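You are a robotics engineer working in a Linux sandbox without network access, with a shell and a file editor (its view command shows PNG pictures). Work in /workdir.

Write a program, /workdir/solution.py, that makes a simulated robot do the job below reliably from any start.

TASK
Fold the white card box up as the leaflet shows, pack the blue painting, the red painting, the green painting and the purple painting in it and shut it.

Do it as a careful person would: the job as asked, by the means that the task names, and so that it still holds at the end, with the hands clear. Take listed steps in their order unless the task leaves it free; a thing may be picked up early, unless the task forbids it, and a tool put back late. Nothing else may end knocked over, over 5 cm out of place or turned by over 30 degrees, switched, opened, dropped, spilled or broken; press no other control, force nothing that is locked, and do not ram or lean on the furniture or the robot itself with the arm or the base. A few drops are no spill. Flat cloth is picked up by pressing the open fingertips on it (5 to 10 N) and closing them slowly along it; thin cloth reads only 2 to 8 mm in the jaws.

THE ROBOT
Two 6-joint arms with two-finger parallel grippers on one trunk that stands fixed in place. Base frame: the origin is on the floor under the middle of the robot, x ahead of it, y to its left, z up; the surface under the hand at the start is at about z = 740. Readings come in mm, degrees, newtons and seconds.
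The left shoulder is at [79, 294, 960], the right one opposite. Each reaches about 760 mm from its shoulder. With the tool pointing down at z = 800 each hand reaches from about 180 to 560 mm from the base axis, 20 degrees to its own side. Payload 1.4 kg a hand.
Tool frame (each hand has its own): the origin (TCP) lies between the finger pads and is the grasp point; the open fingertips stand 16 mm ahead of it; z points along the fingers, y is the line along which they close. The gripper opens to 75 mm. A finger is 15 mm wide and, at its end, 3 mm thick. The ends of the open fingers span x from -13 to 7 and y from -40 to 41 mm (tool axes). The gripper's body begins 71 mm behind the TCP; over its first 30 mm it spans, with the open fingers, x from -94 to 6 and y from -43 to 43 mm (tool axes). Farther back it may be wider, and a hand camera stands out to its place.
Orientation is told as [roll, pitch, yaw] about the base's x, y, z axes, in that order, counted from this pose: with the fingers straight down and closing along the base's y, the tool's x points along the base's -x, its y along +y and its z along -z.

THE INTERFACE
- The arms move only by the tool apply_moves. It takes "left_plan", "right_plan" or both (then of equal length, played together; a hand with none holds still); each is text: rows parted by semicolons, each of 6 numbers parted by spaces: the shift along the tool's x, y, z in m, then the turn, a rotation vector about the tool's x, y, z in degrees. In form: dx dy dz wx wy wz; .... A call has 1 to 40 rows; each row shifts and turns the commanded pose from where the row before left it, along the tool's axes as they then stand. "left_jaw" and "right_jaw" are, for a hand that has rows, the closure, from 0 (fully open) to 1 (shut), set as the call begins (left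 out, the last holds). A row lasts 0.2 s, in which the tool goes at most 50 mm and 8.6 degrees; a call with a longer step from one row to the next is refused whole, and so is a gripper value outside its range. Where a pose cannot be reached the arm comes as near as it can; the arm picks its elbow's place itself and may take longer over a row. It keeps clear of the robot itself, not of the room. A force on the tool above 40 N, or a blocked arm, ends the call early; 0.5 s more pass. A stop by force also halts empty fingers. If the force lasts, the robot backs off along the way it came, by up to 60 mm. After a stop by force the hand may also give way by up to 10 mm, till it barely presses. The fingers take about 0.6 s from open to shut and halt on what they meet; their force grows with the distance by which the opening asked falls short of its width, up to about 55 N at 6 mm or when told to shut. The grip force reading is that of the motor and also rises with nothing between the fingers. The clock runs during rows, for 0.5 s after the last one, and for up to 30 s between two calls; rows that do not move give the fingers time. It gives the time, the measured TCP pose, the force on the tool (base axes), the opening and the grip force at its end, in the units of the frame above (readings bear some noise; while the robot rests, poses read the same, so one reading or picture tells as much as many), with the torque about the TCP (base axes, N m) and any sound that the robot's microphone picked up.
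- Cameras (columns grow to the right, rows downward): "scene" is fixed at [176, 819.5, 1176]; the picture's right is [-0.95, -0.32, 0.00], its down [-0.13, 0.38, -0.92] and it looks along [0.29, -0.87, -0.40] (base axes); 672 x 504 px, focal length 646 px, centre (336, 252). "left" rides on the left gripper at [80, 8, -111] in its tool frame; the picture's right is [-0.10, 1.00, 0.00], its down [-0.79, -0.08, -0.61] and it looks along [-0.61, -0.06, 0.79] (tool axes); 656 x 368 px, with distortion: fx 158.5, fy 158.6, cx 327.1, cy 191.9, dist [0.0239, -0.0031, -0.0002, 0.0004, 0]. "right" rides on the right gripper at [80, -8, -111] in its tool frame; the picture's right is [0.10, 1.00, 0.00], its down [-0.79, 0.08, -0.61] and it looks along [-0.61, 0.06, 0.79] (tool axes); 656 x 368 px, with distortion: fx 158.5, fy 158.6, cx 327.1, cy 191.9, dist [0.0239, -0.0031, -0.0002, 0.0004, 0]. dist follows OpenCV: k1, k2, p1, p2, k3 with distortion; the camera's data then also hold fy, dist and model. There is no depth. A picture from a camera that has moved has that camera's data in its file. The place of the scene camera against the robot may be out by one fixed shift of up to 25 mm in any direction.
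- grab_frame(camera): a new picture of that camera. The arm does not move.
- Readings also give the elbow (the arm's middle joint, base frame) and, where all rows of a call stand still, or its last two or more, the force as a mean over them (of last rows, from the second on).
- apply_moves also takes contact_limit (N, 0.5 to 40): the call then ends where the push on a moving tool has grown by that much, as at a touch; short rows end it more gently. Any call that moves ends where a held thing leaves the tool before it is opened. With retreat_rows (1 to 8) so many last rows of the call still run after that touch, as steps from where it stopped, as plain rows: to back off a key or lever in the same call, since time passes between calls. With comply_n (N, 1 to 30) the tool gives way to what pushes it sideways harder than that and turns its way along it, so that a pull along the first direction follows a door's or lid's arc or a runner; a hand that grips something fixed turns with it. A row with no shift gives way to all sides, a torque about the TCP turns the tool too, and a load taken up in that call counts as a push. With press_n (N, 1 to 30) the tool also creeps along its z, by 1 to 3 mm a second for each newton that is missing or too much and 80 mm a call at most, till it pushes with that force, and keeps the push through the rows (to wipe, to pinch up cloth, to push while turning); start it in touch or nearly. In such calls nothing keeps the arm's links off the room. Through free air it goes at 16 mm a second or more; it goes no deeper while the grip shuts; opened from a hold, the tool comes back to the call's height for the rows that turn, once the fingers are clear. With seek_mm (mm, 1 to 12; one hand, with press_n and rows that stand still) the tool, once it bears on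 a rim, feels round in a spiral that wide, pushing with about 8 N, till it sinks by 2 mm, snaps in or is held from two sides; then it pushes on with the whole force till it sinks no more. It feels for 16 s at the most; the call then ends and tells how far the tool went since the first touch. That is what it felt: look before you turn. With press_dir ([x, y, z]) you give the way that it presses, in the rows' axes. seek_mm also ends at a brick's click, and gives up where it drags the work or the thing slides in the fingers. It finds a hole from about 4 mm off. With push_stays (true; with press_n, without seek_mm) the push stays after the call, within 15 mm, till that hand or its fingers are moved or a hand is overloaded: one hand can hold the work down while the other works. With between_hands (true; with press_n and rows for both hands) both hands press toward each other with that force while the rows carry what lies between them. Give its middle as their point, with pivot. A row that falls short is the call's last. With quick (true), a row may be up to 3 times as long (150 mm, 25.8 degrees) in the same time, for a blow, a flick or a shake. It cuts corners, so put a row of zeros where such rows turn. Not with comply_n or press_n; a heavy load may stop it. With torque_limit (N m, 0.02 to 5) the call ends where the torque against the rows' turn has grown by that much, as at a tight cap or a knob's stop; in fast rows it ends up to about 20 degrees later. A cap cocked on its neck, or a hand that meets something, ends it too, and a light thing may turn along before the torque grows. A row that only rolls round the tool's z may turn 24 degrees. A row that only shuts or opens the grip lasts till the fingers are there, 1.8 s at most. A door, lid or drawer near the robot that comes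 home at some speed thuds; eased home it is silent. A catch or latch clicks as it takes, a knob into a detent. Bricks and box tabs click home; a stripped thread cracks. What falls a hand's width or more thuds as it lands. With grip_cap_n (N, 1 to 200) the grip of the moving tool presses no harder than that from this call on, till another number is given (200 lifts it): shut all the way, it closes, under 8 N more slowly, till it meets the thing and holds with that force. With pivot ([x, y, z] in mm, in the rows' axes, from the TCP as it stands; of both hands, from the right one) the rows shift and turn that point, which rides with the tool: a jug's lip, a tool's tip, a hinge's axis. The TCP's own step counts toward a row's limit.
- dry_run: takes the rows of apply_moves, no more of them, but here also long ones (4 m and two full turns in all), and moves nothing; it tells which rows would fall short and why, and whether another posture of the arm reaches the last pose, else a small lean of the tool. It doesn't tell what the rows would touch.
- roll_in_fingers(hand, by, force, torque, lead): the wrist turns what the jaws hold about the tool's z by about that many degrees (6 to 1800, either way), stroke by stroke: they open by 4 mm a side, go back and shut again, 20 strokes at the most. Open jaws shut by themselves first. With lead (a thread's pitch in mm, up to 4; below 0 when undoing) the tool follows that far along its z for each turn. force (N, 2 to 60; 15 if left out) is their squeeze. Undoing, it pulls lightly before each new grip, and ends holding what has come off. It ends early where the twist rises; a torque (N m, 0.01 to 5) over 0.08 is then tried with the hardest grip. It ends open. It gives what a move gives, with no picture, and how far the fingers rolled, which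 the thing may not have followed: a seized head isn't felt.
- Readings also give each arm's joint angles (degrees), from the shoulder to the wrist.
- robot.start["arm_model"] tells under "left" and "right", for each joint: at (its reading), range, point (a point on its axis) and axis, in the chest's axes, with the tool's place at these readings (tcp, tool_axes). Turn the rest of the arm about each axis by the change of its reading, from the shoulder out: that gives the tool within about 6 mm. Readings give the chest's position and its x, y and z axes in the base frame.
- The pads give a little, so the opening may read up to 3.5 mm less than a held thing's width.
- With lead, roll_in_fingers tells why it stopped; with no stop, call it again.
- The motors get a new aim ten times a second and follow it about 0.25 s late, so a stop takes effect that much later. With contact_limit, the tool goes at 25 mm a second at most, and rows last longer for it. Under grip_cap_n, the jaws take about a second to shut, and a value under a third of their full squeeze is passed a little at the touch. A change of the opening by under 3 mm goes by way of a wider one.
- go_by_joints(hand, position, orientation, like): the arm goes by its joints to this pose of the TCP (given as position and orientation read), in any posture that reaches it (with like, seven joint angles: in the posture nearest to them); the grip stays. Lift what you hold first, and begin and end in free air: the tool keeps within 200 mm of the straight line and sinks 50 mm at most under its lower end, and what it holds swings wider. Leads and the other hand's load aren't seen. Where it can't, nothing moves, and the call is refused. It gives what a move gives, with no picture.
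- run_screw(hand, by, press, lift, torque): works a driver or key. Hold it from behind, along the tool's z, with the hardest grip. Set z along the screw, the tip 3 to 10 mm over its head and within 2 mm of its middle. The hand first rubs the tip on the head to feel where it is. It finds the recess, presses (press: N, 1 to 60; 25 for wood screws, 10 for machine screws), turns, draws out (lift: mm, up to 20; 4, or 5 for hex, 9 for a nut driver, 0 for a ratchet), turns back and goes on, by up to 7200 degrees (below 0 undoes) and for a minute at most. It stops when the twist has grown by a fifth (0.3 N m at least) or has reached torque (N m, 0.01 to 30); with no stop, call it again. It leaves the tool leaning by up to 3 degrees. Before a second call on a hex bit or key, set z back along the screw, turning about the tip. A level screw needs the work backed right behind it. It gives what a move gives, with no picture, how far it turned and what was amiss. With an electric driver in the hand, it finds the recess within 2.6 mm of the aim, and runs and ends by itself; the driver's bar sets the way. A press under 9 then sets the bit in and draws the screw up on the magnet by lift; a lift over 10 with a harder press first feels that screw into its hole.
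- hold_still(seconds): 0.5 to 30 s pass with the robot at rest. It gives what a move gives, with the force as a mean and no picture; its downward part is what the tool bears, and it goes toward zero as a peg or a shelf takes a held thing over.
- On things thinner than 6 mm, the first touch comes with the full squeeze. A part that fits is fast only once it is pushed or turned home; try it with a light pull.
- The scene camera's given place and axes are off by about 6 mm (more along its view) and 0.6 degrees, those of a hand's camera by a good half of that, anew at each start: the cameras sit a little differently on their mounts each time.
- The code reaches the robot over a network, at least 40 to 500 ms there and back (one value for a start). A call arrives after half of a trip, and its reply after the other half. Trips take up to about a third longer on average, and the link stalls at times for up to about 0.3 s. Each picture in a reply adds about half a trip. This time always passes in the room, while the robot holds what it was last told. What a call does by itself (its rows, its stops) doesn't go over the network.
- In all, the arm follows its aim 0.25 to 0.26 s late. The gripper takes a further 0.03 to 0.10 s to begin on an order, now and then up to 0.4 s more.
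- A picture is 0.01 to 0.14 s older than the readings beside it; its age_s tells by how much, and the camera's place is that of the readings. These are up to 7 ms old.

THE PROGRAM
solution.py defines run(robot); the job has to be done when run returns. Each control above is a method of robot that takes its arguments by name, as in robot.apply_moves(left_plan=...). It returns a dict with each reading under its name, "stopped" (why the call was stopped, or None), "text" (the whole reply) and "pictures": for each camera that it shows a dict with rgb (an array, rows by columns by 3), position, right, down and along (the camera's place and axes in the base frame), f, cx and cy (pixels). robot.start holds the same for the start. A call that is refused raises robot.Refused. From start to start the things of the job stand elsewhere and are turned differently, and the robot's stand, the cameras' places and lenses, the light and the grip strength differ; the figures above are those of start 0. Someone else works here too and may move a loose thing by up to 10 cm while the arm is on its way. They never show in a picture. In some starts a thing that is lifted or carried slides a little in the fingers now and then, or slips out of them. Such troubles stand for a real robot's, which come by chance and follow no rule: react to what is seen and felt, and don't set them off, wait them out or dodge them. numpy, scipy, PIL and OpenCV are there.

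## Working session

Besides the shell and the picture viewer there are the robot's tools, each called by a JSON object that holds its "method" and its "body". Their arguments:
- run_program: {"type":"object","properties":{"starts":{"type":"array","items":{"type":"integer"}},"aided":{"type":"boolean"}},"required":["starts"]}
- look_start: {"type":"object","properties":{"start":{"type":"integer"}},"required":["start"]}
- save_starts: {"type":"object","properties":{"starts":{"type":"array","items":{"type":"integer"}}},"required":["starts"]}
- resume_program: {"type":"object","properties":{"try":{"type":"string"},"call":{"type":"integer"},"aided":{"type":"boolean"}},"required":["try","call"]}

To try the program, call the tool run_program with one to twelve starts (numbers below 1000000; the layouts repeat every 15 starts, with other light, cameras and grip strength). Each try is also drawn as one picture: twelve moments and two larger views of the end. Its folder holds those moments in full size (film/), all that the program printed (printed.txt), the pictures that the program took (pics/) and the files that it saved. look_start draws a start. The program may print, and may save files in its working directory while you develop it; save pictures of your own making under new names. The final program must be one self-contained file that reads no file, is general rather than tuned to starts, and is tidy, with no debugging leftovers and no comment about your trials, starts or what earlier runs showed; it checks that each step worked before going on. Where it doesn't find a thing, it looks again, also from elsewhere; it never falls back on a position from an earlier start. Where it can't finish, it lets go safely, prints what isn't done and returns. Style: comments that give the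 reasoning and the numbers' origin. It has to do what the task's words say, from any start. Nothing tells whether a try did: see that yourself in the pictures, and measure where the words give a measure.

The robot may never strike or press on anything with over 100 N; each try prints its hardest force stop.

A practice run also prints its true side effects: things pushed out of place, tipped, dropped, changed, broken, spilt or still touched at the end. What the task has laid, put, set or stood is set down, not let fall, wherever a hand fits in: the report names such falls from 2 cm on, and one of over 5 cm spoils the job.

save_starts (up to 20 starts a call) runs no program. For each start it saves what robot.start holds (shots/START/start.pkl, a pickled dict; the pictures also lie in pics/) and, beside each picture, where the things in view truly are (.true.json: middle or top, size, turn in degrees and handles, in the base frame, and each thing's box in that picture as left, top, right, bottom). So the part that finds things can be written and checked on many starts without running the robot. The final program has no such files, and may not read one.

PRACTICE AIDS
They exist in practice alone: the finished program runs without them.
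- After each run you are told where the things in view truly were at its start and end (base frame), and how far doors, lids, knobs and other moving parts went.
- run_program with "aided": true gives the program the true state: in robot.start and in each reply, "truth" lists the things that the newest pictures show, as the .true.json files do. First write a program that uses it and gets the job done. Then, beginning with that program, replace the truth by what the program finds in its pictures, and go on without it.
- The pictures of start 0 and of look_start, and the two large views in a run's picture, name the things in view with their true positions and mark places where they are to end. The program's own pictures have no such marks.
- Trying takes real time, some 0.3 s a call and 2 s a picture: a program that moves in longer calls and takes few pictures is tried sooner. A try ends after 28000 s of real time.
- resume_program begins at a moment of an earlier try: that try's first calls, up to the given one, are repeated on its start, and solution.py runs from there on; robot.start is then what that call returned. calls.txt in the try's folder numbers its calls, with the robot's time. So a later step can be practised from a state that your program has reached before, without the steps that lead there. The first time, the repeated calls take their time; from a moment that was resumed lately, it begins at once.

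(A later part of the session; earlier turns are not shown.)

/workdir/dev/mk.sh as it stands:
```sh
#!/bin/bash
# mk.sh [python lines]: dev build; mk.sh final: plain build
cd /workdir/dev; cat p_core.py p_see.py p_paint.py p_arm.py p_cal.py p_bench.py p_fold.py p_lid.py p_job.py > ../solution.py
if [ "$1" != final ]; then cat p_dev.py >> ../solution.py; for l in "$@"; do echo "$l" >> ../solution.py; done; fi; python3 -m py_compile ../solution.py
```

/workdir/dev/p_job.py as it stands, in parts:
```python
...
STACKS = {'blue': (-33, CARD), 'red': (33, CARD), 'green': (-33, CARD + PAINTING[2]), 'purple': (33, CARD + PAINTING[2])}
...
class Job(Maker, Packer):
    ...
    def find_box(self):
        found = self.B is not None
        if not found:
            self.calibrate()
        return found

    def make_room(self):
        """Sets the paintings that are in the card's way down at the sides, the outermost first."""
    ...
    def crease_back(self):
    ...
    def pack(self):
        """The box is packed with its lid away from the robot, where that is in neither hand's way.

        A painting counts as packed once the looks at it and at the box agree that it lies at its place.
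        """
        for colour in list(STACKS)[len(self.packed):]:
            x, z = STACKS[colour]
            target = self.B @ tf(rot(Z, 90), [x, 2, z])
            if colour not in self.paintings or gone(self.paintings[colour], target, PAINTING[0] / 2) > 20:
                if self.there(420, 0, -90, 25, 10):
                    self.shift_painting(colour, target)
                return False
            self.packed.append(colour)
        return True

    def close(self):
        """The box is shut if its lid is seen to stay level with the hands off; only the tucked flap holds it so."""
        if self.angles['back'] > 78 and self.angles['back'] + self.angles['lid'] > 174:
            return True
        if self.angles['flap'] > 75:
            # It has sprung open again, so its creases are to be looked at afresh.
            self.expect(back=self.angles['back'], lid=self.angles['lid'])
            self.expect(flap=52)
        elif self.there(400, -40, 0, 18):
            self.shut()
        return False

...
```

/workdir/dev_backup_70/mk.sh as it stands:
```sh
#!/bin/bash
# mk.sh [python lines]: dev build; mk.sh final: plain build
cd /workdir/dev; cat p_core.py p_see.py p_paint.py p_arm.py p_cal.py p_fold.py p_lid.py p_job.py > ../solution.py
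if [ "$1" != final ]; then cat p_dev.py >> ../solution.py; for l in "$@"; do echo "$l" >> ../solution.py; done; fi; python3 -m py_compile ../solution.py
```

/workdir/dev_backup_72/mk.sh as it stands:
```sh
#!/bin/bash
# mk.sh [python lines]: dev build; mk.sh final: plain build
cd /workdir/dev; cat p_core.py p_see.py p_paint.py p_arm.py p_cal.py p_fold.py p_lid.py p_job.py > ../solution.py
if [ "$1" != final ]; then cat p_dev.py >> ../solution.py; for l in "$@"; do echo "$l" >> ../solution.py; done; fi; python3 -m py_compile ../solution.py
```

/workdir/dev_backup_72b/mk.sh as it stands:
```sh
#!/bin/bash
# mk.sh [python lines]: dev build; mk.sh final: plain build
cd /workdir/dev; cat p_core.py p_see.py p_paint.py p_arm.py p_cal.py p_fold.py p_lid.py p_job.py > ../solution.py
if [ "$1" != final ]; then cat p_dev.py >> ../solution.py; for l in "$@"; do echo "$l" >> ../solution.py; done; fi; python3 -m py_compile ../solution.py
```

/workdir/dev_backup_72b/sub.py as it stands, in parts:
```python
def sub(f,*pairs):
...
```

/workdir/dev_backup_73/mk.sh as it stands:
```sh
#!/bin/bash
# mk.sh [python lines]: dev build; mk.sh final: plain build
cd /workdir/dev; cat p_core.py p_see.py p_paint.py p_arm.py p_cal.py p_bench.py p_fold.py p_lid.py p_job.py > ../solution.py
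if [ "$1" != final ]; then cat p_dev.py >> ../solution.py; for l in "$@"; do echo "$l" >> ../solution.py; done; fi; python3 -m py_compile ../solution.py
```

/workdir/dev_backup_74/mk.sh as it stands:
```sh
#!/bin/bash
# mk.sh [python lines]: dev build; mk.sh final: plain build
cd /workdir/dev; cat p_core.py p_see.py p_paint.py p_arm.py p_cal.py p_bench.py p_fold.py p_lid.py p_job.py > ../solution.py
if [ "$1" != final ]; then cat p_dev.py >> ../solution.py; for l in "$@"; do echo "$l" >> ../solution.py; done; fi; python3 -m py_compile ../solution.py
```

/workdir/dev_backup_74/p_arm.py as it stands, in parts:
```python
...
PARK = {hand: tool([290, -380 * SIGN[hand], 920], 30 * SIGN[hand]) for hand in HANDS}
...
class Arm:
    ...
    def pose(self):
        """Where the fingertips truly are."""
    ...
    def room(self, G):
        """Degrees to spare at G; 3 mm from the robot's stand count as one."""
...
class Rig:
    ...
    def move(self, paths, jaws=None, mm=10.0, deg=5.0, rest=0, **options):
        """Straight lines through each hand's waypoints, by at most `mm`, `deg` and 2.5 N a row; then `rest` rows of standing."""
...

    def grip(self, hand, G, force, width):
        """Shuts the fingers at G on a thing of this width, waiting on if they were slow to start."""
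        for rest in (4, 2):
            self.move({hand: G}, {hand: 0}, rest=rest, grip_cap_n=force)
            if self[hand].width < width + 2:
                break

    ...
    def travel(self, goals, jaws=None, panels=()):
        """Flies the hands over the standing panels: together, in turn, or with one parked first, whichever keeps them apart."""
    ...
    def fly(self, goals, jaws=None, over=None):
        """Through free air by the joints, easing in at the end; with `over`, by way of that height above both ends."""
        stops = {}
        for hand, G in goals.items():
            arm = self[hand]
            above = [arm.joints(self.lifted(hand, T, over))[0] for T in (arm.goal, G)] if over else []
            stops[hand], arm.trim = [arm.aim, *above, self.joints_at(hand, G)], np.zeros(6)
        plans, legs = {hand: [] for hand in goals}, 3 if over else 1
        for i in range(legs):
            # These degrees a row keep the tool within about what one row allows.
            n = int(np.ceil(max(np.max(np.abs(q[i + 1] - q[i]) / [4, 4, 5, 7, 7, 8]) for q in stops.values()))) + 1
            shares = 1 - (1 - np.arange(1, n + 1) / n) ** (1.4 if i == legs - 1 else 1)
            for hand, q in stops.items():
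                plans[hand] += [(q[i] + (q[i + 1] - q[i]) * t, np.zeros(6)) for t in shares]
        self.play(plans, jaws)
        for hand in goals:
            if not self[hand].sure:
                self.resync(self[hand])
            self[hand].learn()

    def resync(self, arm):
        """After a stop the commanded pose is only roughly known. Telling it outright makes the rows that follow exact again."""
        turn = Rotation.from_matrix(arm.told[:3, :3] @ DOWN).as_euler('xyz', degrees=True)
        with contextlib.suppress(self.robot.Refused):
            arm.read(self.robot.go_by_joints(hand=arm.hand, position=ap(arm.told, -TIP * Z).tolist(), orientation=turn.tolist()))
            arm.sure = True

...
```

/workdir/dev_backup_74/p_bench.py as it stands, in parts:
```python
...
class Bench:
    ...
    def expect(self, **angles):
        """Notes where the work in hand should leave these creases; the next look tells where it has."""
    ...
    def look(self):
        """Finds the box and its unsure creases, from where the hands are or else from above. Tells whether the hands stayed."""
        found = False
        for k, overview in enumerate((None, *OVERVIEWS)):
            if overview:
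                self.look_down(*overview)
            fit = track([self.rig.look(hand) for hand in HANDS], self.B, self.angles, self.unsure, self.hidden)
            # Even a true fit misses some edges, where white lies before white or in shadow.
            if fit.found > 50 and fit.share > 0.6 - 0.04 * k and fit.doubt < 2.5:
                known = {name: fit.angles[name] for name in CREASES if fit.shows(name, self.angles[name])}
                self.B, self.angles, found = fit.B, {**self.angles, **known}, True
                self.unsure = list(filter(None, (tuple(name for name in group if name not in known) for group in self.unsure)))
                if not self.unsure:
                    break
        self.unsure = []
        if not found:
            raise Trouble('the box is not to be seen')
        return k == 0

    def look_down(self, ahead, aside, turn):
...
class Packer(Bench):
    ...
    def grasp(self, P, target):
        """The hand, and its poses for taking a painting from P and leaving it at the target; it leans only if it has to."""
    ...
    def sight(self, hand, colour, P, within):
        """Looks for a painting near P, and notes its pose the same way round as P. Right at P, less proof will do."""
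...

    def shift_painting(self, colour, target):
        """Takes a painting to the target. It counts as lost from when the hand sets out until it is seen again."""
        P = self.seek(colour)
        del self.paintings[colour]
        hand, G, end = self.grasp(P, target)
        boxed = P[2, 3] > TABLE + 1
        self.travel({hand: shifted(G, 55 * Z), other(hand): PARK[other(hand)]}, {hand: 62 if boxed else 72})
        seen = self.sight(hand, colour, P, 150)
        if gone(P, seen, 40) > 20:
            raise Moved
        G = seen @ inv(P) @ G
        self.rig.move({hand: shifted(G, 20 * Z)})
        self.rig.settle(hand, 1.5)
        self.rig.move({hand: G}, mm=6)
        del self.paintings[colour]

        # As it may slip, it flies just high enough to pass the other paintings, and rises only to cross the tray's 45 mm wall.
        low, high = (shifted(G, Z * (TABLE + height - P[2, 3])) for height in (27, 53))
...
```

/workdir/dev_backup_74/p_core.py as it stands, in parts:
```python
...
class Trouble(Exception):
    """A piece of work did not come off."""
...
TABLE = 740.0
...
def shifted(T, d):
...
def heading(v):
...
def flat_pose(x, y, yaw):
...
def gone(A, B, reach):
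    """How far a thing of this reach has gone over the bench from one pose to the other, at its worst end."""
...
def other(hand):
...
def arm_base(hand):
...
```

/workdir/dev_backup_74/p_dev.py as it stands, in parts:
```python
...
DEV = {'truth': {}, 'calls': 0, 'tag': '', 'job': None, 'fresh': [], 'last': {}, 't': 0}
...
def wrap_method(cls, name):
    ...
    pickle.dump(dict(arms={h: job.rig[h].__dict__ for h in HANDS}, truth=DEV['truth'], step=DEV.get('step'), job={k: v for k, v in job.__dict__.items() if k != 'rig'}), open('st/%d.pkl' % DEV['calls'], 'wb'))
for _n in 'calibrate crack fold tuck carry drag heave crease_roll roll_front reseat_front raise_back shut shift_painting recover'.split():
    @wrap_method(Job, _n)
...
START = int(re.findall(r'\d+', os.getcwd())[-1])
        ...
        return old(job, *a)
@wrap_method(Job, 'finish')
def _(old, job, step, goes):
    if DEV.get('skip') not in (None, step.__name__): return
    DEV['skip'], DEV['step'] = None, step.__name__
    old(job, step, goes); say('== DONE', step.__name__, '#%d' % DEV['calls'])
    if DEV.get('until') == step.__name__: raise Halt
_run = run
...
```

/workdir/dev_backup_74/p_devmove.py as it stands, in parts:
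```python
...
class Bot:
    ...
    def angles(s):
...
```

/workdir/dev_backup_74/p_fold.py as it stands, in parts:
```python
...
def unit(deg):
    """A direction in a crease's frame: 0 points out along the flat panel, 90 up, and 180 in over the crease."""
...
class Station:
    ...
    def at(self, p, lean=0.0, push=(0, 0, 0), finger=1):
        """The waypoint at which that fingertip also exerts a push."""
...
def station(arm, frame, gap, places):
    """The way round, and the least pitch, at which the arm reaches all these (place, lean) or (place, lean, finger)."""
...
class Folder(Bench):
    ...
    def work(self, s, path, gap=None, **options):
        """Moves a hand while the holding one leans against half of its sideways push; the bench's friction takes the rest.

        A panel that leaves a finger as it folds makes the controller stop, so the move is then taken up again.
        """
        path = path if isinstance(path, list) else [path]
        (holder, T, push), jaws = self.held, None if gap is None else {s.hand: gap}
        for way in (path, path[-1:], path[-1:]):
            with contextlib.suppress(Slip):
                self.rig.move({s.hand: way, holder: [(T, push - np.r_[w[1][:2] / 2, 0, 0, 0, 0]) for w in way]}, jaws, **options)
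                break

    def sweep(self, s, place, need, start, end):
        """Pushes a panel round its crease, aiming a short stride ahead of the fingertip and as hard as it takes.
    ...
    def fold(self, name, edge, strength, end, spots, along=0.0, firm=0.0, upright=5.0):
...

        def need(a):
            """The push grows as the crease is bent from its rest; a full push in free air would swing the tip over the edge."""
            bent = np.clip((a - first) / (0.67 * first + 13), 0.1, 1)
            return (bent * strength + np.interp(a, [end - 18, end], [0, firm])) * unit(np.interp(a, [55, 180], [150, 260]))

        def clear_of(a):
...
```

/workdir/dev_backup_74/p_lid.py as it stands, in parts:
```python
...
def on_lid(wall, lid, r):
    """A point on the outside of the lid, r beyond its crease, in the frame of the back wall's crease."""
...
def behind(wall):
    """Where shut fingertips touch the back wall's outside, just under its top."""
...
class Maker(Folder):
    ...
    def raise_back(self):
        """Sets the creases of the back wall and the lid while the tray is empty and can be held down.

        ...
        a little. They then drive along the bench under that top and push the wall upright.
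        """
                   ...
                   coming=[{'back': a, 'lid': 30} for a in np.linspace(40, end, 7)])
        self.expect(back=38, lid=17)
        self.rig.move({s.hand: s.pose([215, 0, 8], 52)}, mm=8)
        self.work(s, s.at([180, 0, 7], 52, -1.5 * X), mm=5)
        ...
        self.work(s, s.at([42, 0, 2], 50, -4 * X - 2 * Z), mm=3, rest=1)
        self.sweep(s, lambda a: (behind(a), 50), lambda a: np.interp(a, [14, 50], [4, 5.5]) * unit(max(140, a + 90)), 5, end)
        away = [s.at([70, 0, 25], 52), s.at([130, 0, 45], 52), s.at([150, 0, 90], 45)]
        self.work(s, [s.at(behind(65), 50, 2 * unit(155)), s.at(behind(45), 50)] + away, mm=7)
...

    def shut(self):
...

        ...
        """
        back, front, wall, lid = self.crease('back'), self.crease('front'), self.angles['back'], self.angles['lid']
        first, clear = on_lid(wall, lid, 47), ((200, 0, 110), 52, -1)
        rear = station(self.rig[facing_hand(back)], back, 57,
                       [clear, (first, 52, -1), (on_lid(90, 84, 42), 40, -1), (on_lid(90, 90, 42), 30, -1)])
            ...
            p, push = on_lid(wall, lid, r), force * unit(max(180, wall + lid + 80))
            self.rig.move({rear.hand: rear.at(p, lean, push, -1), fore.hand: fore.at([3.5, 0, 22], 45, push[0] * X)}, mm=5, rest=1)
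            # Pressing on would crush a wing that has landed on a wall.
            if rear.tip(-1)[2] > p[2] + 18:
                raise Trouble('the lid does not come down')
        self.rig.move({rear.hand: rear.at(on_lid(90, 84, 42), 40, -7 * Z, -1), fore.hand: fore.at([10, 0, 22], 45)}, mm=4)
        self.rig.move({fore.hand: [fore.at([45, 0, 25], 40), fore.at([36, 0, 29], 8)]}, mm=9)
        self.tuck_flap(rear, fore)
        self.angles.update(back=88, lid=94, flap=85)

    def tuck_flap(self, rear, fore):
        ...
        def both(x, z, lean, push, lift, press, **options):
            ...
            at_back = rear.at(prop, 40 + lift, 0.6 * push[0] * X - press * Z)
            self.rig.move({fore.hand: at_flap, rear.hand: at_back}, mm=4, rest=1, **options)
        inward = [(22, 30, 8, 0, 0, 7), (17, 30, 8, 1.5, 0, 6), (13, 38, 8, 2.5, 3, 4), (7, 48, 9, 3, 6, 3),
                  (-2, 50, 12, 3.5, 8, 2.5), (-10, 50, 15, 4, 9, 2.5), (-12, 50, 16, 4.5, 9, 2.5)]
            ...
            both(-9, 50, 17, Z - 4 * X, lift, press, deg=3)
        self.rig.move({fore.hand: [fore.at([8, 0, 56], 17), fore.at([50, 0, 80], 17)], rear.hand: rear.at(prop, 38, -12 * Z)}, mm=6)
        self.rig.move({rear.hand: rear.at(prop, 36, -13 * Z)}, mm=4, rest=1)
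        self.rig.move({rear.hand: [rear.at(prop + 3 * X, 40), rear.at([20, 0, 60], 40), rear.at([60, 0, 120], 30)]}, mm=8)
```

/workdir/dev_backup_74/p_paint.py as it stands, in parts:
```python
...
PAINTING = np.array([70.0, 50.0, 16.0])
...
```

```bash
cd /workdir/dev; cp -r /workdir/dev /workdir/dev_backup_74b; cat > /tmp/e.py <<'E'
from sub import sub
sub('p_bench.py',
"""        hand, G, end = self.grasp(P, target)
        boxed = P[2, 3] > TABLE + 1
""",
"""        hand, G, end = self.grasp(P, target)
        if P[0, 3] > 550 and min(self.rig[hand].room(shifted(G, h * Z)) for h in (0, 55)) < 0:
            self.draw_near(hand, colour, P)
            return
        boxed = P[2, 3] > TABLE + 1
""",
"""    def shift_painting(self, colour, target):
""",
"""    def draw_near(self, hand, colour, P):
        \"\"\"Slides a painting that lies too far out for a level grip toward the arm, under shut fingertips that lean outward.\"\"\"
        top, way, lean = PAINTING[2] * Z, 80 * X, 40
        s = station(self.rig[hand], flat_pose(*P[:2, 3], heading(arm_base(hand) - P[:3, 3])), 0, [(top + 55 * Z, lean)])
        self.travel({hand: s.pose(top + 55 * Z, lean), other(hand): PARK[other(hand)]}, {hand: 0})
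        if gone(P, self.sight(hand, colour, P, 150), 0) > 10:
            raise Moved
        del self.paintings[colour]
        self.rig.move({hand: [s.at(top + 4 * Z, lean), s.at(top, lean, -6 * Z)]}, mm=6)
        self.rig.move({hand: s.at(top + way, lean, 2.5 * X - 6 * Z)}, mm=6, rest=1)
        self.rig.move({hand: [s.at(top + way, lean), s.at(top + way + 55 * Z, lean)]})
        self.sight(hand, colour, shifted(P, s.frame[:3, :3] @ way), 150)

    def shift_painting(self, colour, target):
""",
"""        self.unsure = []
        if not found:
            raise Trouble('the box is not to be seen')
        return k == 0
""",
"""        if not found:
            raise Trouble('the box is not to be seen')
        self.unsure = []
        return k == 0
""")
sub('p_arm.py',
"""    def grip(self, hand, G, force, width):
""",
"""    def press(self, paths, jaws=None, **options):
        \"\"\"A move that folds card. A panel that leaves a finger makes the controller stop, so the move is then taken up again.\"\"\"
        ends = {h: path[-1] if isinstance(path, list) else path for h, path in paths.items()}
        for way in (paths, ends, ends):
            with contextlib.suppress(Slip):
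                self.move(way, jaws, **options)
                break

    def grip(self, hand, G, force, width):
""",
"""            if not self[hand].sure:
                self.resync(self[hand])
""",
"""            self.resync(self[hand])
""",
"""        \"\"\"After a stop the commanded pose is only roughly known. Telling it outright makes the rows that follow exact again.\"\"\"
        turn""",
"""        \"\"\"After a stop the commanded pose is only roughly known. Telling it outright, in free air, makes the rows exact again.\"\"\"
        if arm.sure:
            return
        turn""")
sub('p_fold.py',
"""        \"\"\"Moves a hand while the holding one leans against half of its sideways push; the bench's friction takes the rest.

        A panel that leaves a finger as it folds makes the controller stop, so the move is then taken up again.
        \"\"\"
""",
"""        \"\"\"Moves a hand while the holding one leans against half of its sideways push; the bench's friction takes the rest.\"\"\"
""",
"""        for way in (path, path[-1:], path[-1:]):
            with contextlib.suppress(Slip):
                self.rig.move({s.hand: way, holder: [(T, push - np.r_[w[1][:2] / 2, 0, 0, 0, 0]) for w in way]}, jaws, **options)
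                break
""",
"""        self.rig.press({s.hand: path, holder: [(T, push - np.r_[w[1][:2] / 2, 0, 0, 0, 0]) for w in path]}, jaws, **options)
""")
sub('p_lid.py',
"""        self.expect(back=38, lid=17)
""",
"""        self.expect(back=self.angles['back'], lid=self.angles['lid'])
""",
"""        self.sweep(s, lambda a: (behind(a), 50), lambda a: np.interp(a, [14, 50], [4, 5.5]) * unit(max(140, a + 90)), 5, end)
""",
"""
        def need(a):
            return np.interp(a, [14, 50], [4, 5.5]) * unit(max(140, a + 90))
        self.angles.update(back=0.44 * self.sweep(s, lambda a: (behind(a), 50), need, 5, end), lid=17)
""",
"""        first, clear = on_lid(wall, lid, 47), ((200, 0, 110), 52, -1)
""",
"""        # The lower fingertip lies 45 mm below the upper one, and must stay off the bench.
        first, clear = np.maximum(on_lid(wall, lid, 47), 53 * Z), ((200, 0, 110), 52, -1)
""",
"""            self.rig.move({rear.hand: rear.at(p, lean, push, -1), fore.hand: fore.at([3.5, 0, 22], 45, push[0] * X)}, mm=5, rest=1)
""",
"""            self.rig.press({rear.hand: rear.at(p, lean, push, -1), fore.hand: fore.at([3.5, 0, 22], 45, push[0] * X)}, mm=5, rest=1)
            # This is where the lid would spring back to, should it have to be let go.
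            self.angles.update(back=max(self.angles['back'], 0.56 * wall), lid=max(self.angles['lid'], 0.6 * lid))
""",
"""        self.rig.move({rear.hand: rear.at(on_lid(90, 84, 42), 40, -7 * Z, -1), fore.hand: fore.at([10, 0, 22], 45)}, mm=4)
        self.rig.move({fore.hand: [fore.at([45, 0, 25], 40), fore.at([36, 0, 29], 8)]}, mm=9)
""",
"""        self.rig.press({rear.hand: rear.at(on_lid(90, 84, 42), 40, -7 * Z, -1), fore.hand: fore.at([10, 0, 22], 45)}, mm=4)
        self.rig.press({fore.hand: [fore.at([45, 0, 25], 40), fore.at([36, 0, 29], 8)]}, mm=9)
        self.rig.resync(fore.arm)
""",
"""            self.rig.move({fore.hand: at_flap, rear.hand: at_back}, mm=4, rest=1, **options)
""",
"""            self.rig.press({fore.hand: at_flap, rear.hand: at_back}, mm=4, rest=1, **options)
""",
"""        self.rig.move({fore.hand: [fore.at([8, 0, 56], 17), fore.at([50, 0, 80], 17)], rear.hand: rear.at(prop, 38, -12 * Z)}, mm=6)
        self.rig.move({rear.hand: rear.at(prop, 36, -13 * Z)}, mm=4, rest=1)
        self.rig.move({rear.hand: [rear.at(prop + 3 * X, 40), rear.at([20, 0, 60], 40), rear.at([60, 0, 120], 30)]}, mm=8)
""",
"""        self.rig.press({fore.hand: [fore.at([8, 0, 56], 17), fore.at([50, 0, 80], 17)], rear.hand: rear.at(prop, 38, -12 * Z)}, mm=6)
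        self.rig.press({rear.hand: rear.at(prop, 36, -13 * Z)}, mm=4, rest=1)
        self.rig.press({rear.hand: rear.at(prop + 3 * X, 40)}, mm=8)
        self.rig.press({rear.hand: [rear.at([20, 0, 60], 40), rear.at([60, 0, 120], 30)]}, mm=8)
""")
sub('p_job.py',
"""        for colour in list(STACKS)[len(self.packed):]:
""",
"""        if not self.packed and not self.crease_back():
            return False
        for colour in list(STACKS)[len(self.packed):]:
""")
sub('p_dev.py',
"""@wrap_method(Job, 'finish')
""",
"""@wrap_method(Job, 'tuck_flap')
def _(old, job, rear, fore):
    if START in DEV.get('tuck_flap', ()): DEV['tuck_flap'] = (); raise Trouble('INJECTED')
    return old(job, rear, fore)
@wrap_method(Job, 'finish')
""",
"""    if DEV.get('until') == step.__name__: raise Halt""",
"""    if DEV.get('until') == step.__name__ or DEV.get('untils', {}).get(START) == step.__name__: raise Halt""",
"shut shift_painting recover'", "shut shift_painting draw_near recover'")
E
python /tmp/e.py && ./mk.sh && python mock.py 8 && awk 'length>133{print FILENAME": "FNR}' p_core.py p_see.py p_paint.py p_arm.py p_cal.py p_bench.py p_fold.py p_lid.py p_job.py; cat lg.sh sum.sh; grep -c "left the tool" ../runs/07[23]_*/log.txt | tr '\n' ' '
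```

```text
#!/bin/bash
# lg.sh RUN START [from] [to] [regex]
f=$(ls -d /workdir/runs/$(printf %03d $1)_start$2 | tail -1)
awk -v a=${3:-0} -v b=${4:-99999} '/^#/{n=substr($1,2)+0} /^== #/{n=substr($2,2)+0} n>=a&&n<=b' $f/log.txt | grep -E "${5:-.}" | sed 's/ e\[0 0 0\]//g' | cut -c1-${W:-170}
#!/bin/bash
# sum.sh RUN: one line of skills for each start
for d in /workdir/runs/$(printf %03d $1)_start*; do echo -n "${d##*_}: "; awk '/^== DONE/{printf "|"; next} /^== #/{t=$5; sub(/shift_painting/,"sp",t); sub(/carry:.*/,"c",t); sub(/crack:/,"k:",t); sub(/fold:/,"f:",t); sub(/tuck:/,"t:",t); sub(/recover/,"R"$2,t); printf "%s ",t} /MOVED/{printf "MV "} /^HALT/{printf "HALT "} /^!! (Not|The box)/{printf "%s ",substr($0,1,30)} /^END/{printf "%s %s",$2,$3} /^Traceback/{printf "EXC "}' $d/log.txt; echo; done
../runs/072_start15/log.txt:1 ../runs/072_start17/log.txt:1 ../runs/072_start19/log.txt:0 ../runs/072_start20/log.txt:0 ../runs/072_start21/log.txt:1 ../runs/072_start22/log.txt:0 ../runs/072_start23/log.txt:0 ../runs/072_start24/log.txt:1 ../runs/072_start25/log.txt:0 ../runs/072_start26/log.txt:2 ../runs/072_start28/log.txt:1 ../runs/072_start29/log.txt:1 ../runs/073_start30/log.txt:0 ../runs/073_start31/log.txt:0 ../runs/073_start32/log.txt:1 ../runs/073_start33/log.txt:1 ../runs/073_start35/log.txt:1 ../runs/073_start36/log.txt:1 ../runs/073_start37/log.txt:0 ../runs/073_start38/log.txt:1 ../runs/073_start39/log.txt:0 ../runs/073_start41/log.txt:1 ../runs/073_start43/log.txt:0 ../runs/073_start44/log.txt:0 Traceback (most recent call last):
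  File "/tmp/e.py", line 1, in <module>
    from sub import sub
ModuleNotFoundError: No module named 'sub'
```

```bash
cd /workdir/runs; grep -B1 -h "left the tool" 07[23]_*/log.txt | cut -c1-150 | grep -v "^--" | grep -v TEXT | head -50; for s in 30 33 38; do sed -n '/^== .* raise_back/,/^== DONE/p' 073_start$s/log.txt | cut -c1-130 | grep -v LOOK | sed -n 6,20p; done
```

```text
#358 roll_front r[-7 -52 28] e[0 0 0] F[3 0 1] w31 earL=94 inner=22 earR=94 top=98
#374 roll_front r[-7 -53 32] e[0 0 0] F[2 2 1] w32 earL=92 earR=92 top=97 inner=16
#342 roll_front r[-8 -53 34] e[0 0 0] F[1 -1 1] w32 earR=92 inner=14 top=97 front=90 earL=92
#367 roll_front r[-5 -53 30] e[0 0 0] F[1 0 4] w35 inner=17 earR=94 earL=94
#612 shift_painti r[31 2 20] e[0 0 0] F[1 -1 1] w20 red(421 -34 751 y-1 t0)
!! Trying again, as stopped in row 9 (right hand): the held thing left the tool; the commanded pose is now the measured one.
#346 roll_front r[-7 -52 31] e[0 0 0] F[2 -1 3] w35 earL=92 inner=16 top=97 earR=92
#375 roll_front r[-8 -52 33] e[0 0 0] F[1 0 2] w32 earR=94 top=98 earL=94
#353 roll_front r[-7 -53 33] e[0 0 0] F[-1 0 1] w32 earR=95 top=98 earL=94 inner=14
#365 roll_front r[-6 -53 31] e[0 0 0] F[2 1 3] w35 inner=17
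#412 roll_front r[-6 -55 31] e[0 0 0] F[2 0 3] w35 earR=94 inner=14 earL=94
#334 roll_front r[-8 -53 32] e[0 0 0] F[2 0 0] w32 earR=94 inner=14 earL=94
#339 roll_front r[-6 -53 33] e[0 0 0] F[0 0 2] w32 earR=93 earL=93 inner=15 top=97
#333 roll_front r[-8 -53 31] e[0 0 0] F[2 0 3] w35 earL=93 inner=18 earR=93
#579 raise_back l[-8 286 8] e[2 -1 0] F[-1 1 1] w0 
#580 raise_back l[-7 250 9] e[3 -1 2] F[0 2 0] w0 flap=55
#581 raise_back l[-7 125 35] e[2 1 2] F[-2 6 1] w0 back=11 lid=60
#582 raise_back l[-4 128 0] e[5 1 -3] F[0 3 2] w0 back=7 lid=51
#583 raise_back l[0 111 1] e[9 -3 -2] F[0 4 2] w0 back=9 lid=58
#584 raise_back l[0 111 4] e[9 0 -4] F[0 7 -3] w0 back=13 lid=53
#585 raise_back l[0 107 14] e[9 -2 2] F[1 6 -3] w0 back=28 lid=37
#586 raise_back l[1 100 26] e[9 -4 0] F[1 3 -3] w0 back=46 lid=29
#587 raise_back l[1 87 35] e[9 -5 -1] F[1 4 -4] w0 back=68
#588 raise_back l[-2 73 42] e[6 -3 0] F[0 5 0] w0 back=88
#589 raise_back l[-11 220 89] e[0 -1 -1] F[-1 1 0] w0 back=40 flap=52
#590 raise_back r[0 -19 26] e[2 0 0] F[-1 1 -1] w0 
#591 raise_back r[1 -19 76] e[2 0 0] F[0 1 -2] w0 
== DONE crease_back #593
#561 raise_back l[-6 285 8] e[0 -1 0] F[-1 1 1] w0 
#562 raise_back l[-4 248 9] e[2 -2 1] F[0 1 1] w0 flap=53
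#563 raise_back l[1 114 46] e[7 -8 13] F[0 3 2] w0 back=47 lid=12
#564 raise_back l[-2 127 1] e[4 1 -2] F[-1 2 0] w0 back=37 lid=8
#565 raise_back l[2 106 5] e[8 -6 2] F[0 2 1] w0 back=44 lid=10
#566 raise_back l[1 95 24] e[7 -14 16] F[1 2 -1] w0 back=51 lid=11
#567 raise_back l[-1 91 26] e[6 2 -10] F[0 1 -3] w0 back=56
#568 raise_back l[-2 87 29] e[5 3 -9] F[0 4 -4] w0 back=64 lid=4
#569 raise_back l[-4 71 45] e[2 -7 5] F[1 3 -3] w0 back=91 lid=5
#570 raise_back l[-7 218 90] e[1 -1 -1] F[0 -1 -1] w0 lid=4 flap=48
#571 raise_back r[0 -20 25] e[0 1 0] F[-1 -1 -1] w0 
#572 raise_back r[-1 -19 76] e[0 1 0] F[0 0 -1] w0 
== DONE crease_back #574
#533 raise_back l[-1 285 8] e[0 1 0] F[1 0 0] w0 
#534 raise_back l[2 248 8] e[2 -1 1] F[0 2 2] w0 flap=57
#535 raise_back l[-1 124 32] e[0 3 0] F[-1 5 1] w0 back=11 lid=56
#536 raise_back l[0 128 1] e[2 3 -1] F[-2 3 3] w0 back=8 lid=49
#537 raise_back l[3 109 2] e[4 -2 0] F[-1 4 1] w0 back=10 lid=56
#538 raise_back l[2 109 5] e[3 1 -3] F[0 6 -3] w0 back=14 lid=51
#539 raise_back l[2 106 14] e[4 -2 2] F[0 6 -2] w0 back=28 lid=37
#540 raise_back l[2 101 22] e[3 0 -2] F[1 3 -4] w0 back=40 lid=28
#541 raise_back l[3 82 49] e[4 -13 18] F[0 2 -2] w0 back=73 lid=30
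#542 raise_back l[3 69 49] e[4 -5 8] F[0 3 4] w0 back=87 lid=34
#543 raise_back l[-3 218 88] e[0 0 -2] F[0 0 -1] w0 back=39 lid=28 flap=55
#544 raise_back r[-1 -11 22] e[1 -1 -2] F[-1 0 0] w0 
#545 raise_back r[0 -11 73] e[1 -1 -2] F[1 0 -1] w0 
== DONE crease_back #547
```

```bash
cd /workdir/dev; PYTHONPATH=. python /tmp/e.py && ./mk.sh && python mock.py 8 && awk 'length>133{print FILENAME": "FNR}' p_core.py p_see.py p_paint.py p_arm.py p_cal.py p_bench.py p_fold.py p_lid.py p_job.py; tail -3 /tmp/mock8/log.txt
```

```text
The box is folded, packed and shut.
start 8 sim 953 cpu 32 fold:sideL h11 t50 tr86 j36 r57; carry:420,0,-90 h175 t94 tr91 j1 r9
!! The box is folded, packed and shut.
#457 shut l[-110 420 180] e[0 0 0] F[0 0 0] w75 r[-110 -340 180] e[0 0 0] F[0 0 0] w75 
END t953 cpu33 {}
```

```bash
cd /workdir/dev; ./mk.sh "DEV['untils']={48:'lock_front',54:'crease_back'}" "DEV['most']=3" "DEV['tuck_flap']=(50,57)"
```

```text
(no output)
```

{"method": "run_program", "body": {"starts": [48,50,53,54,57,58,59,60,61,62,63,64], "aided": true}}

```text
start 48: the program ran to its end; ended at 677 s after 356 calls; force stops 0; side effects: none; picture: runs/075_start48/film.png
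truly, at the start (base frame, mm): white card box middle [447.0, 105.0, 741.0], turned -101.0 degrees; blue painting middle [394.0, 340.0, 748.0], turned -95.0 degrees; white card box inside top [449.0, 105.0, 743.0], turned -101.0 degrees; red painting middle [424.0, -153.0, 748.0], turned 87.0 degrees; green painting middle [486.0, 383.0, 748.0], turned 168.0 degrees; purple painting middle [565.0, -125.0, 748.0], turned -82.0 degrees; white card box right front ear middle [334.0, 12.0, 741.0], turned to -0.0 degrees (shut 90.0, open 0.0); gold roller middle [376.0, 679.0, 761.0], turned 37.0 degrees; white card box right side middle [426.0, -6.0, 741.0], turned to 0.0 degrees (shut 90.0, open 0.0); white card box inner wall middle [309.0, 131.0, 741.0], turned to 0.0 degrees (shut 90.0, open 0.0); white card box wall top middle [333.0, 127.0, 741.0], turned to -0.0 degrees (shut 90.0, open 0.0); white card box front wall middle [358.0, 122.0, 741.0], turned to -0.0 degrees (shut 90.0, open 0.0); silver roller middle [441.0, 690.0, 761.0], turned 8.0 degrees; roller rest middle [446.0, 690.0, 746.0], turned -90.0 degrees; white card box right back ear middle [514.0, -23.0, 741.0], turned to 0.0 degrees (shut 90.0, open 0.0); hand wheel middle [514.0, 690.0, 769.0], turned 180.0 degrees
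truly, at the end (base frame, mm): white card box middle [377.0, -46.0, 741.0], turned 4.0 degrees; blue painting middle [404.0, 426.0, 748.0], turned -95.0 degrees; white card box inside top [377.0, -44.0, 743.0], turned 4.0 degrees; red painting middle [333.0, -346.0, 748.0], turned 0.0 degrees; green painting middle [486.0, 383.0, 748.0], turned 168.0 degrees; purple painting middle [441.0, -345.0, 748.0], turned 0.0 degrees; white card box wall top middle [382.0, -112.0, 785.0], turned to 90.0 degrees (shut 90.0, open 0.0); white card box inner wall middle [382.0, -108.0, 763.0], turned to 89.1 degrees (shut 90.0, open 0.0); white card box front wall middle [383.0, -115.0, 763.0], turned to 89.3 degrees (shut 90.0, open 0.0); white card box left front ear middle [318.0, -117.0, 763.0], turned to 89.5 degrees (shut 90.0, open 0.0); white card box left back ear middle [305.0, 15.0, 763.0], turned to 89.4 degrees (shut 90.0, open 0.0); white card box back wall middle [371.0, 44.0, 742.0], turned to 0.0 degrees (shut 90.0, open 0.0); white card box right back ear middle [440.0, 25.0, 763.0], turned to 89.3 degrees (shut 90.0, open 0.0); white card box left side middle [286.0, -53.0, 763.0], turned to 89.1 degrees (shut 90.0, open 0.0); white card box right side middle [469.0, -39.0, 763.0], turned to 89.1 degrees (shut 90.0, open 0.0); white card box lid middle [364.0, 130.0, 741.0], turned to -0.0 degrees (shut 90.0, open 0.0)
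truly, parts that move: white card box right front ear turns from 90 (shut) to 0 (open) degrees: -0 at the start, -36.9 to 163.3 on the way, 89.5 at the end; white card box right side turns from 90 (shut) to 0 (open) degrees: 0 at the start, 0 to 149.4 on the way, 89.1 at the end; white card box inner wall turns from 90 (shut) to 0 (open) degrees: 0 at the start, -0.3 to 110.4 on the way, 89.1 at the end; white card box wall top turns from 90 (shut) to 0 (open) degrees: -0 at the start, -0.6 to 98.5 on the way, 90 at the end; white card box front wall turns from 90 (shut) to 0 (open) degrees: -0 at the start, -2.6 to 90.9 on the way, 89.3 at the end; white card box right back ear turns from 90 (shut) to 0 (open) degrees: 0 at the start, -36.8 to 165.7 on the way, 89.3 at the end; white card box left front ear turns from 90 (shut) to 0 (open) degrees: -0 at the start, -37 to 162.8 on the way, 89.5 at the end; white card box left side turns from 90 (shut) to 0 (open) degrees: 0 at the start, 0 to 149.3 on the way, 89.1 at the end
Trying again, as the blue painting is not in the fingers.

start 50: the program ran to its end; ended at 1586 s after 813 calls; force stops 2, the hardest at 40 N; side effects: none; picture: runs/075_start50/film.png
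truly, at the start (base frame, mm): white card box middle [501.0, 82.0, 741.0], turned 108.0 degrees; blue painting middle [330.0, 240.0, 748.0], turned 169.0 degrees; white card box inside top [500.0, 82.0, 743.0], turned 108.0 degrees; red painting middle [273.0, -139.0, 748.0], turned 142.0 degrees; green painting middle [559.0, 318.0, 748.0], turned 19.0 degrees; purple painting middle [463.0, -183.0, 748.0], turned -85.0 degrees; white card box left lid wing middle [362.0, -70.0, 741.0], turned to 0.0 degrees (shut 90.0, open 0.0); white card box lid flap middle [256.0, 5.0, 741.0], turned to 0.0 degrees (shut 90.0, open 0.0); white card box left back ear middle [449.0, -52.0, 741.0], turned to 0.0 degrees (shut 90.0, open 0.0); white card box lid middle [333.0, 29.0, 741.0], turned to 0.0 degrees (shut 90.0, open 0.0); white card box right back ear middle [381.0, 163.0, 741.0], turned to 0.0 degrees (shut 90.0, open 0.0); white card box right lid wing middle [299.0, 126.0, 741.0], turned to 0.0 degrees (shut 90.0, open 0.0); white card box back wall middle [415.0, 55.0, 741.0], turned to -0.0 degrees (shut 90.0, open 0.0); white card box right side middle [467.0, 190.0, 741.0], turned to 0.0 degrees (shut 90.0, open 0.0); white card box left side middle [535.0, -25.0, 741.0], turned to 0.0 degrees (shut 90.0, open 0.0); white card box right front ear middle [555.0, 218.0, 741.0], turned to -0.0 degrees (shut 90.0, open 0.0)
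truly, at the end (base frame, mm): white card box middle [429.0, -43.0, 741.0], turned -5.0 degrees; yellow divider middle [323.0, -525.0, 785.0], turned -90.0 degrees; red divider middle [365.0, -525.0, 785.0], turned -90.0 degrees; blue divider middle [405.0, -525.0, 785.0], turned -90.0 degrees; red divider middle [447.0, -525.0, 785.0], turned -90.0 degrees; divider rack middle [406.0, -525.0, 751.0], turned -90.0 degrees; yellow divider middle [489.0, -525.0, 785.0], turned -90.0 degrees; gold roller middle [326.0, 629.0, 761.0], turned 37.0 degrees; silver roller middle [391.0, 640.0, 761.0], turned 8.0 degrees; white card box left front ear middle [360.0, -104.0, 763.0], turned to 89.5 degrees (shut 90.0, open 0.0); white card box wall top middle [424.0, -109.0, 785.0], turned to 90.0 degrees (shut 90.0, open 0.0); roller rest middle [396.0, 640.0, 746.0], turned -90.0 degrees; white card box front wall middle [424.0, -112.0, 763.0], turned to 89.3 degrees (shut 90.0, open 0.0); white card box inner wall middle [424.0, -105.0, 763.0], turned to 89.3 degrees (shut 90.0, open 0.0); hand wheel middle [464.0, 640.0, 769.0], turned 180.0 degrees; white card box left side middle [338.0, -36.0, 763.0], turned to 89.7 degrees (shut 90.0, open 0.0)
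truly, parts that move: white card box left lid wing turns from 90 (shut) to 0 (open) degrees: 0 at the start, -0.1 to 172 on the way, 97.3 at the end; white card box lid flap turns from 90 (shut) to 0 (open) degrees: 0 at the start, -0.1 to 109.4 on the way, 83.7 at the end; white card box left back ear turns from 90 (shut) to 0 (open) degrees: 0 at the start, -50.6 to 165.4 on the way, 89.5 at the end; white card box lid turns from 90 (shut) to 0 (open) degrees: 0 at the start, -1 to 95.5 on the way, 95.5 at the end; white card box right back ear turns from 90 (shut) to 0 (open) degrees: 0 at the start, -31.5 to 165.4 on the way, 89.3 at the end; white card box right lid wing turns from 90 (shut) to 0 (open) degrees: 0 at the start, -0.1 to 172 on the way, 97.1 at the end; white card box back wall turns from 90 (shut) to 0 (open) degrees: -0 at the start, -2.8 to 90.6 on the way, 87.4 at the end; white card box right side turns from 90 (shut) to 0 (open) degrees: 0 at the start, 0 to 147.9 on the way, 89.1 at the end
Trying again, as stopped in row 4 (right hand): the force on the tool passed its limit at 40 N (the readings are from after the stop); the commanded pose is now the measured one.
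Trying again, as stopped in row 4 (right hand): the force on the tool passed its limit at 40 N (the readings are from after the stop); the commanded pose is now the measured one.
Trying again, as INJECTED.
The box is folded, packed and shut.

start 53: the program ran to its end; ended at 1286 s after 704 calls; force stops 0; side effects: none; picture: runs/075_start53/film.png
truly, at the start (base frame, mm): white card box middle [465.0, 70.0, 741.0], turned -79.0 degrees; blue painting middle [616.0, 289.0, 748.0], turned 116.0 degrees; white card box inside top [467.0, 70.0, 743.0], turned -79.0 degrees; red painting middle [475.0, -248.0, 748.0], turned 107.0 degrees; green painting middle [414.0, 404.0, 748.0], turned 158.0 degrees; purple painting middle [424.0, -136.0, 748.0], turned -13.0 degrees; white card box left front ear middle [352.0, 162.0, 741.0], turned to -0.0 degrees (shut 90.0, open 0.0); white card box right front ear middle [396.0, -59.0, 741.0], turned to -0.0 degrees (shut 90.0, open 0.0); white card box left side middle [443.0, 181.0, 741.0], turned to 0.0 degrees (shut 90.0, open 0.0); white card box inner wall middle [328.0, 42.0, 741.0], turned to 0.0 degrees (shut 90.0, open 0.0); white card box wall top middle [352.0, 47.0, 741.0], turned to -0.0 degrees (shut 90.0, open 0.0); white card box front wall middle [376.0, 52.0, 741.0], turned to -0.0 degrees (shut 90.0, open 0.0); white card box right side middle [487.0, -41.0, 741.0], turned to 0.0 degrees (shut 90.0, open 0.0); white card box left back ear middle [532.0, 198.0, 741.0], turned to 0.0 degrees (shut 90.0, open 0.0); white card box back wall middle [554.0, 87.0, 741.0], turned to -0.0 degrees (shut 90.0, open 0.0); white card box right back ear middle [575.0, -24.0, 741.0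], turned to 0.0 degrees (shut 90.0, open 0.0)
truly, at the end (base frame, mm): white card box middle [411.0, -44.0, 741.0], turned -2.0 degrees; white card box inside top [411.0, -42.0, 743.0], turned -2.0 degrees; yellow divider middle [373.0, -525.0, 785.0], turned -90.0 degrees; red divider middle [415.0, -525.0, 785.0], turned -90.0 degrees; blue divider middle [455.0, -525.0, 785.0], turned -90.0 degrees; divider rack middle [456.0, -525.0, 751.0], turned -90.0 degrees; red divider middle [497.0, -525.0, 785.0], turned -90.0 degrees; yellow divider middle [539.0, -525.0, 785.0], turned -90.0 degrees; gold roller middle [376.0, 629.0, 761.0], turned 37.0 degrees; white card box left front ear middle [344.0, -107.0, 763.0], turned to 89.5 degrees (shut 90.0, open 0.0); white card box wall top middle [409.0, -110.0, 784.0], turned to 90.8 degrees (shut 90.0, open 0.0); white card box front wall middle [409.0, -113.0, 763.0], turned to 89.3 degrees (shut 90.0, open 0.0); silver roller middle [441.0, 640.0, 761.0], turned 8.0 degrees; white card box inner wall middle [409.0, -106.0, 763.0], turned to 88.3 degrees (shut 90.0, open 0.0); roller rest middle [446.0, 640.0, 746.0], turned -90.0 degrees; hand wheel middle [514.0, 640.0, 769.0], turned 180.0 degrees
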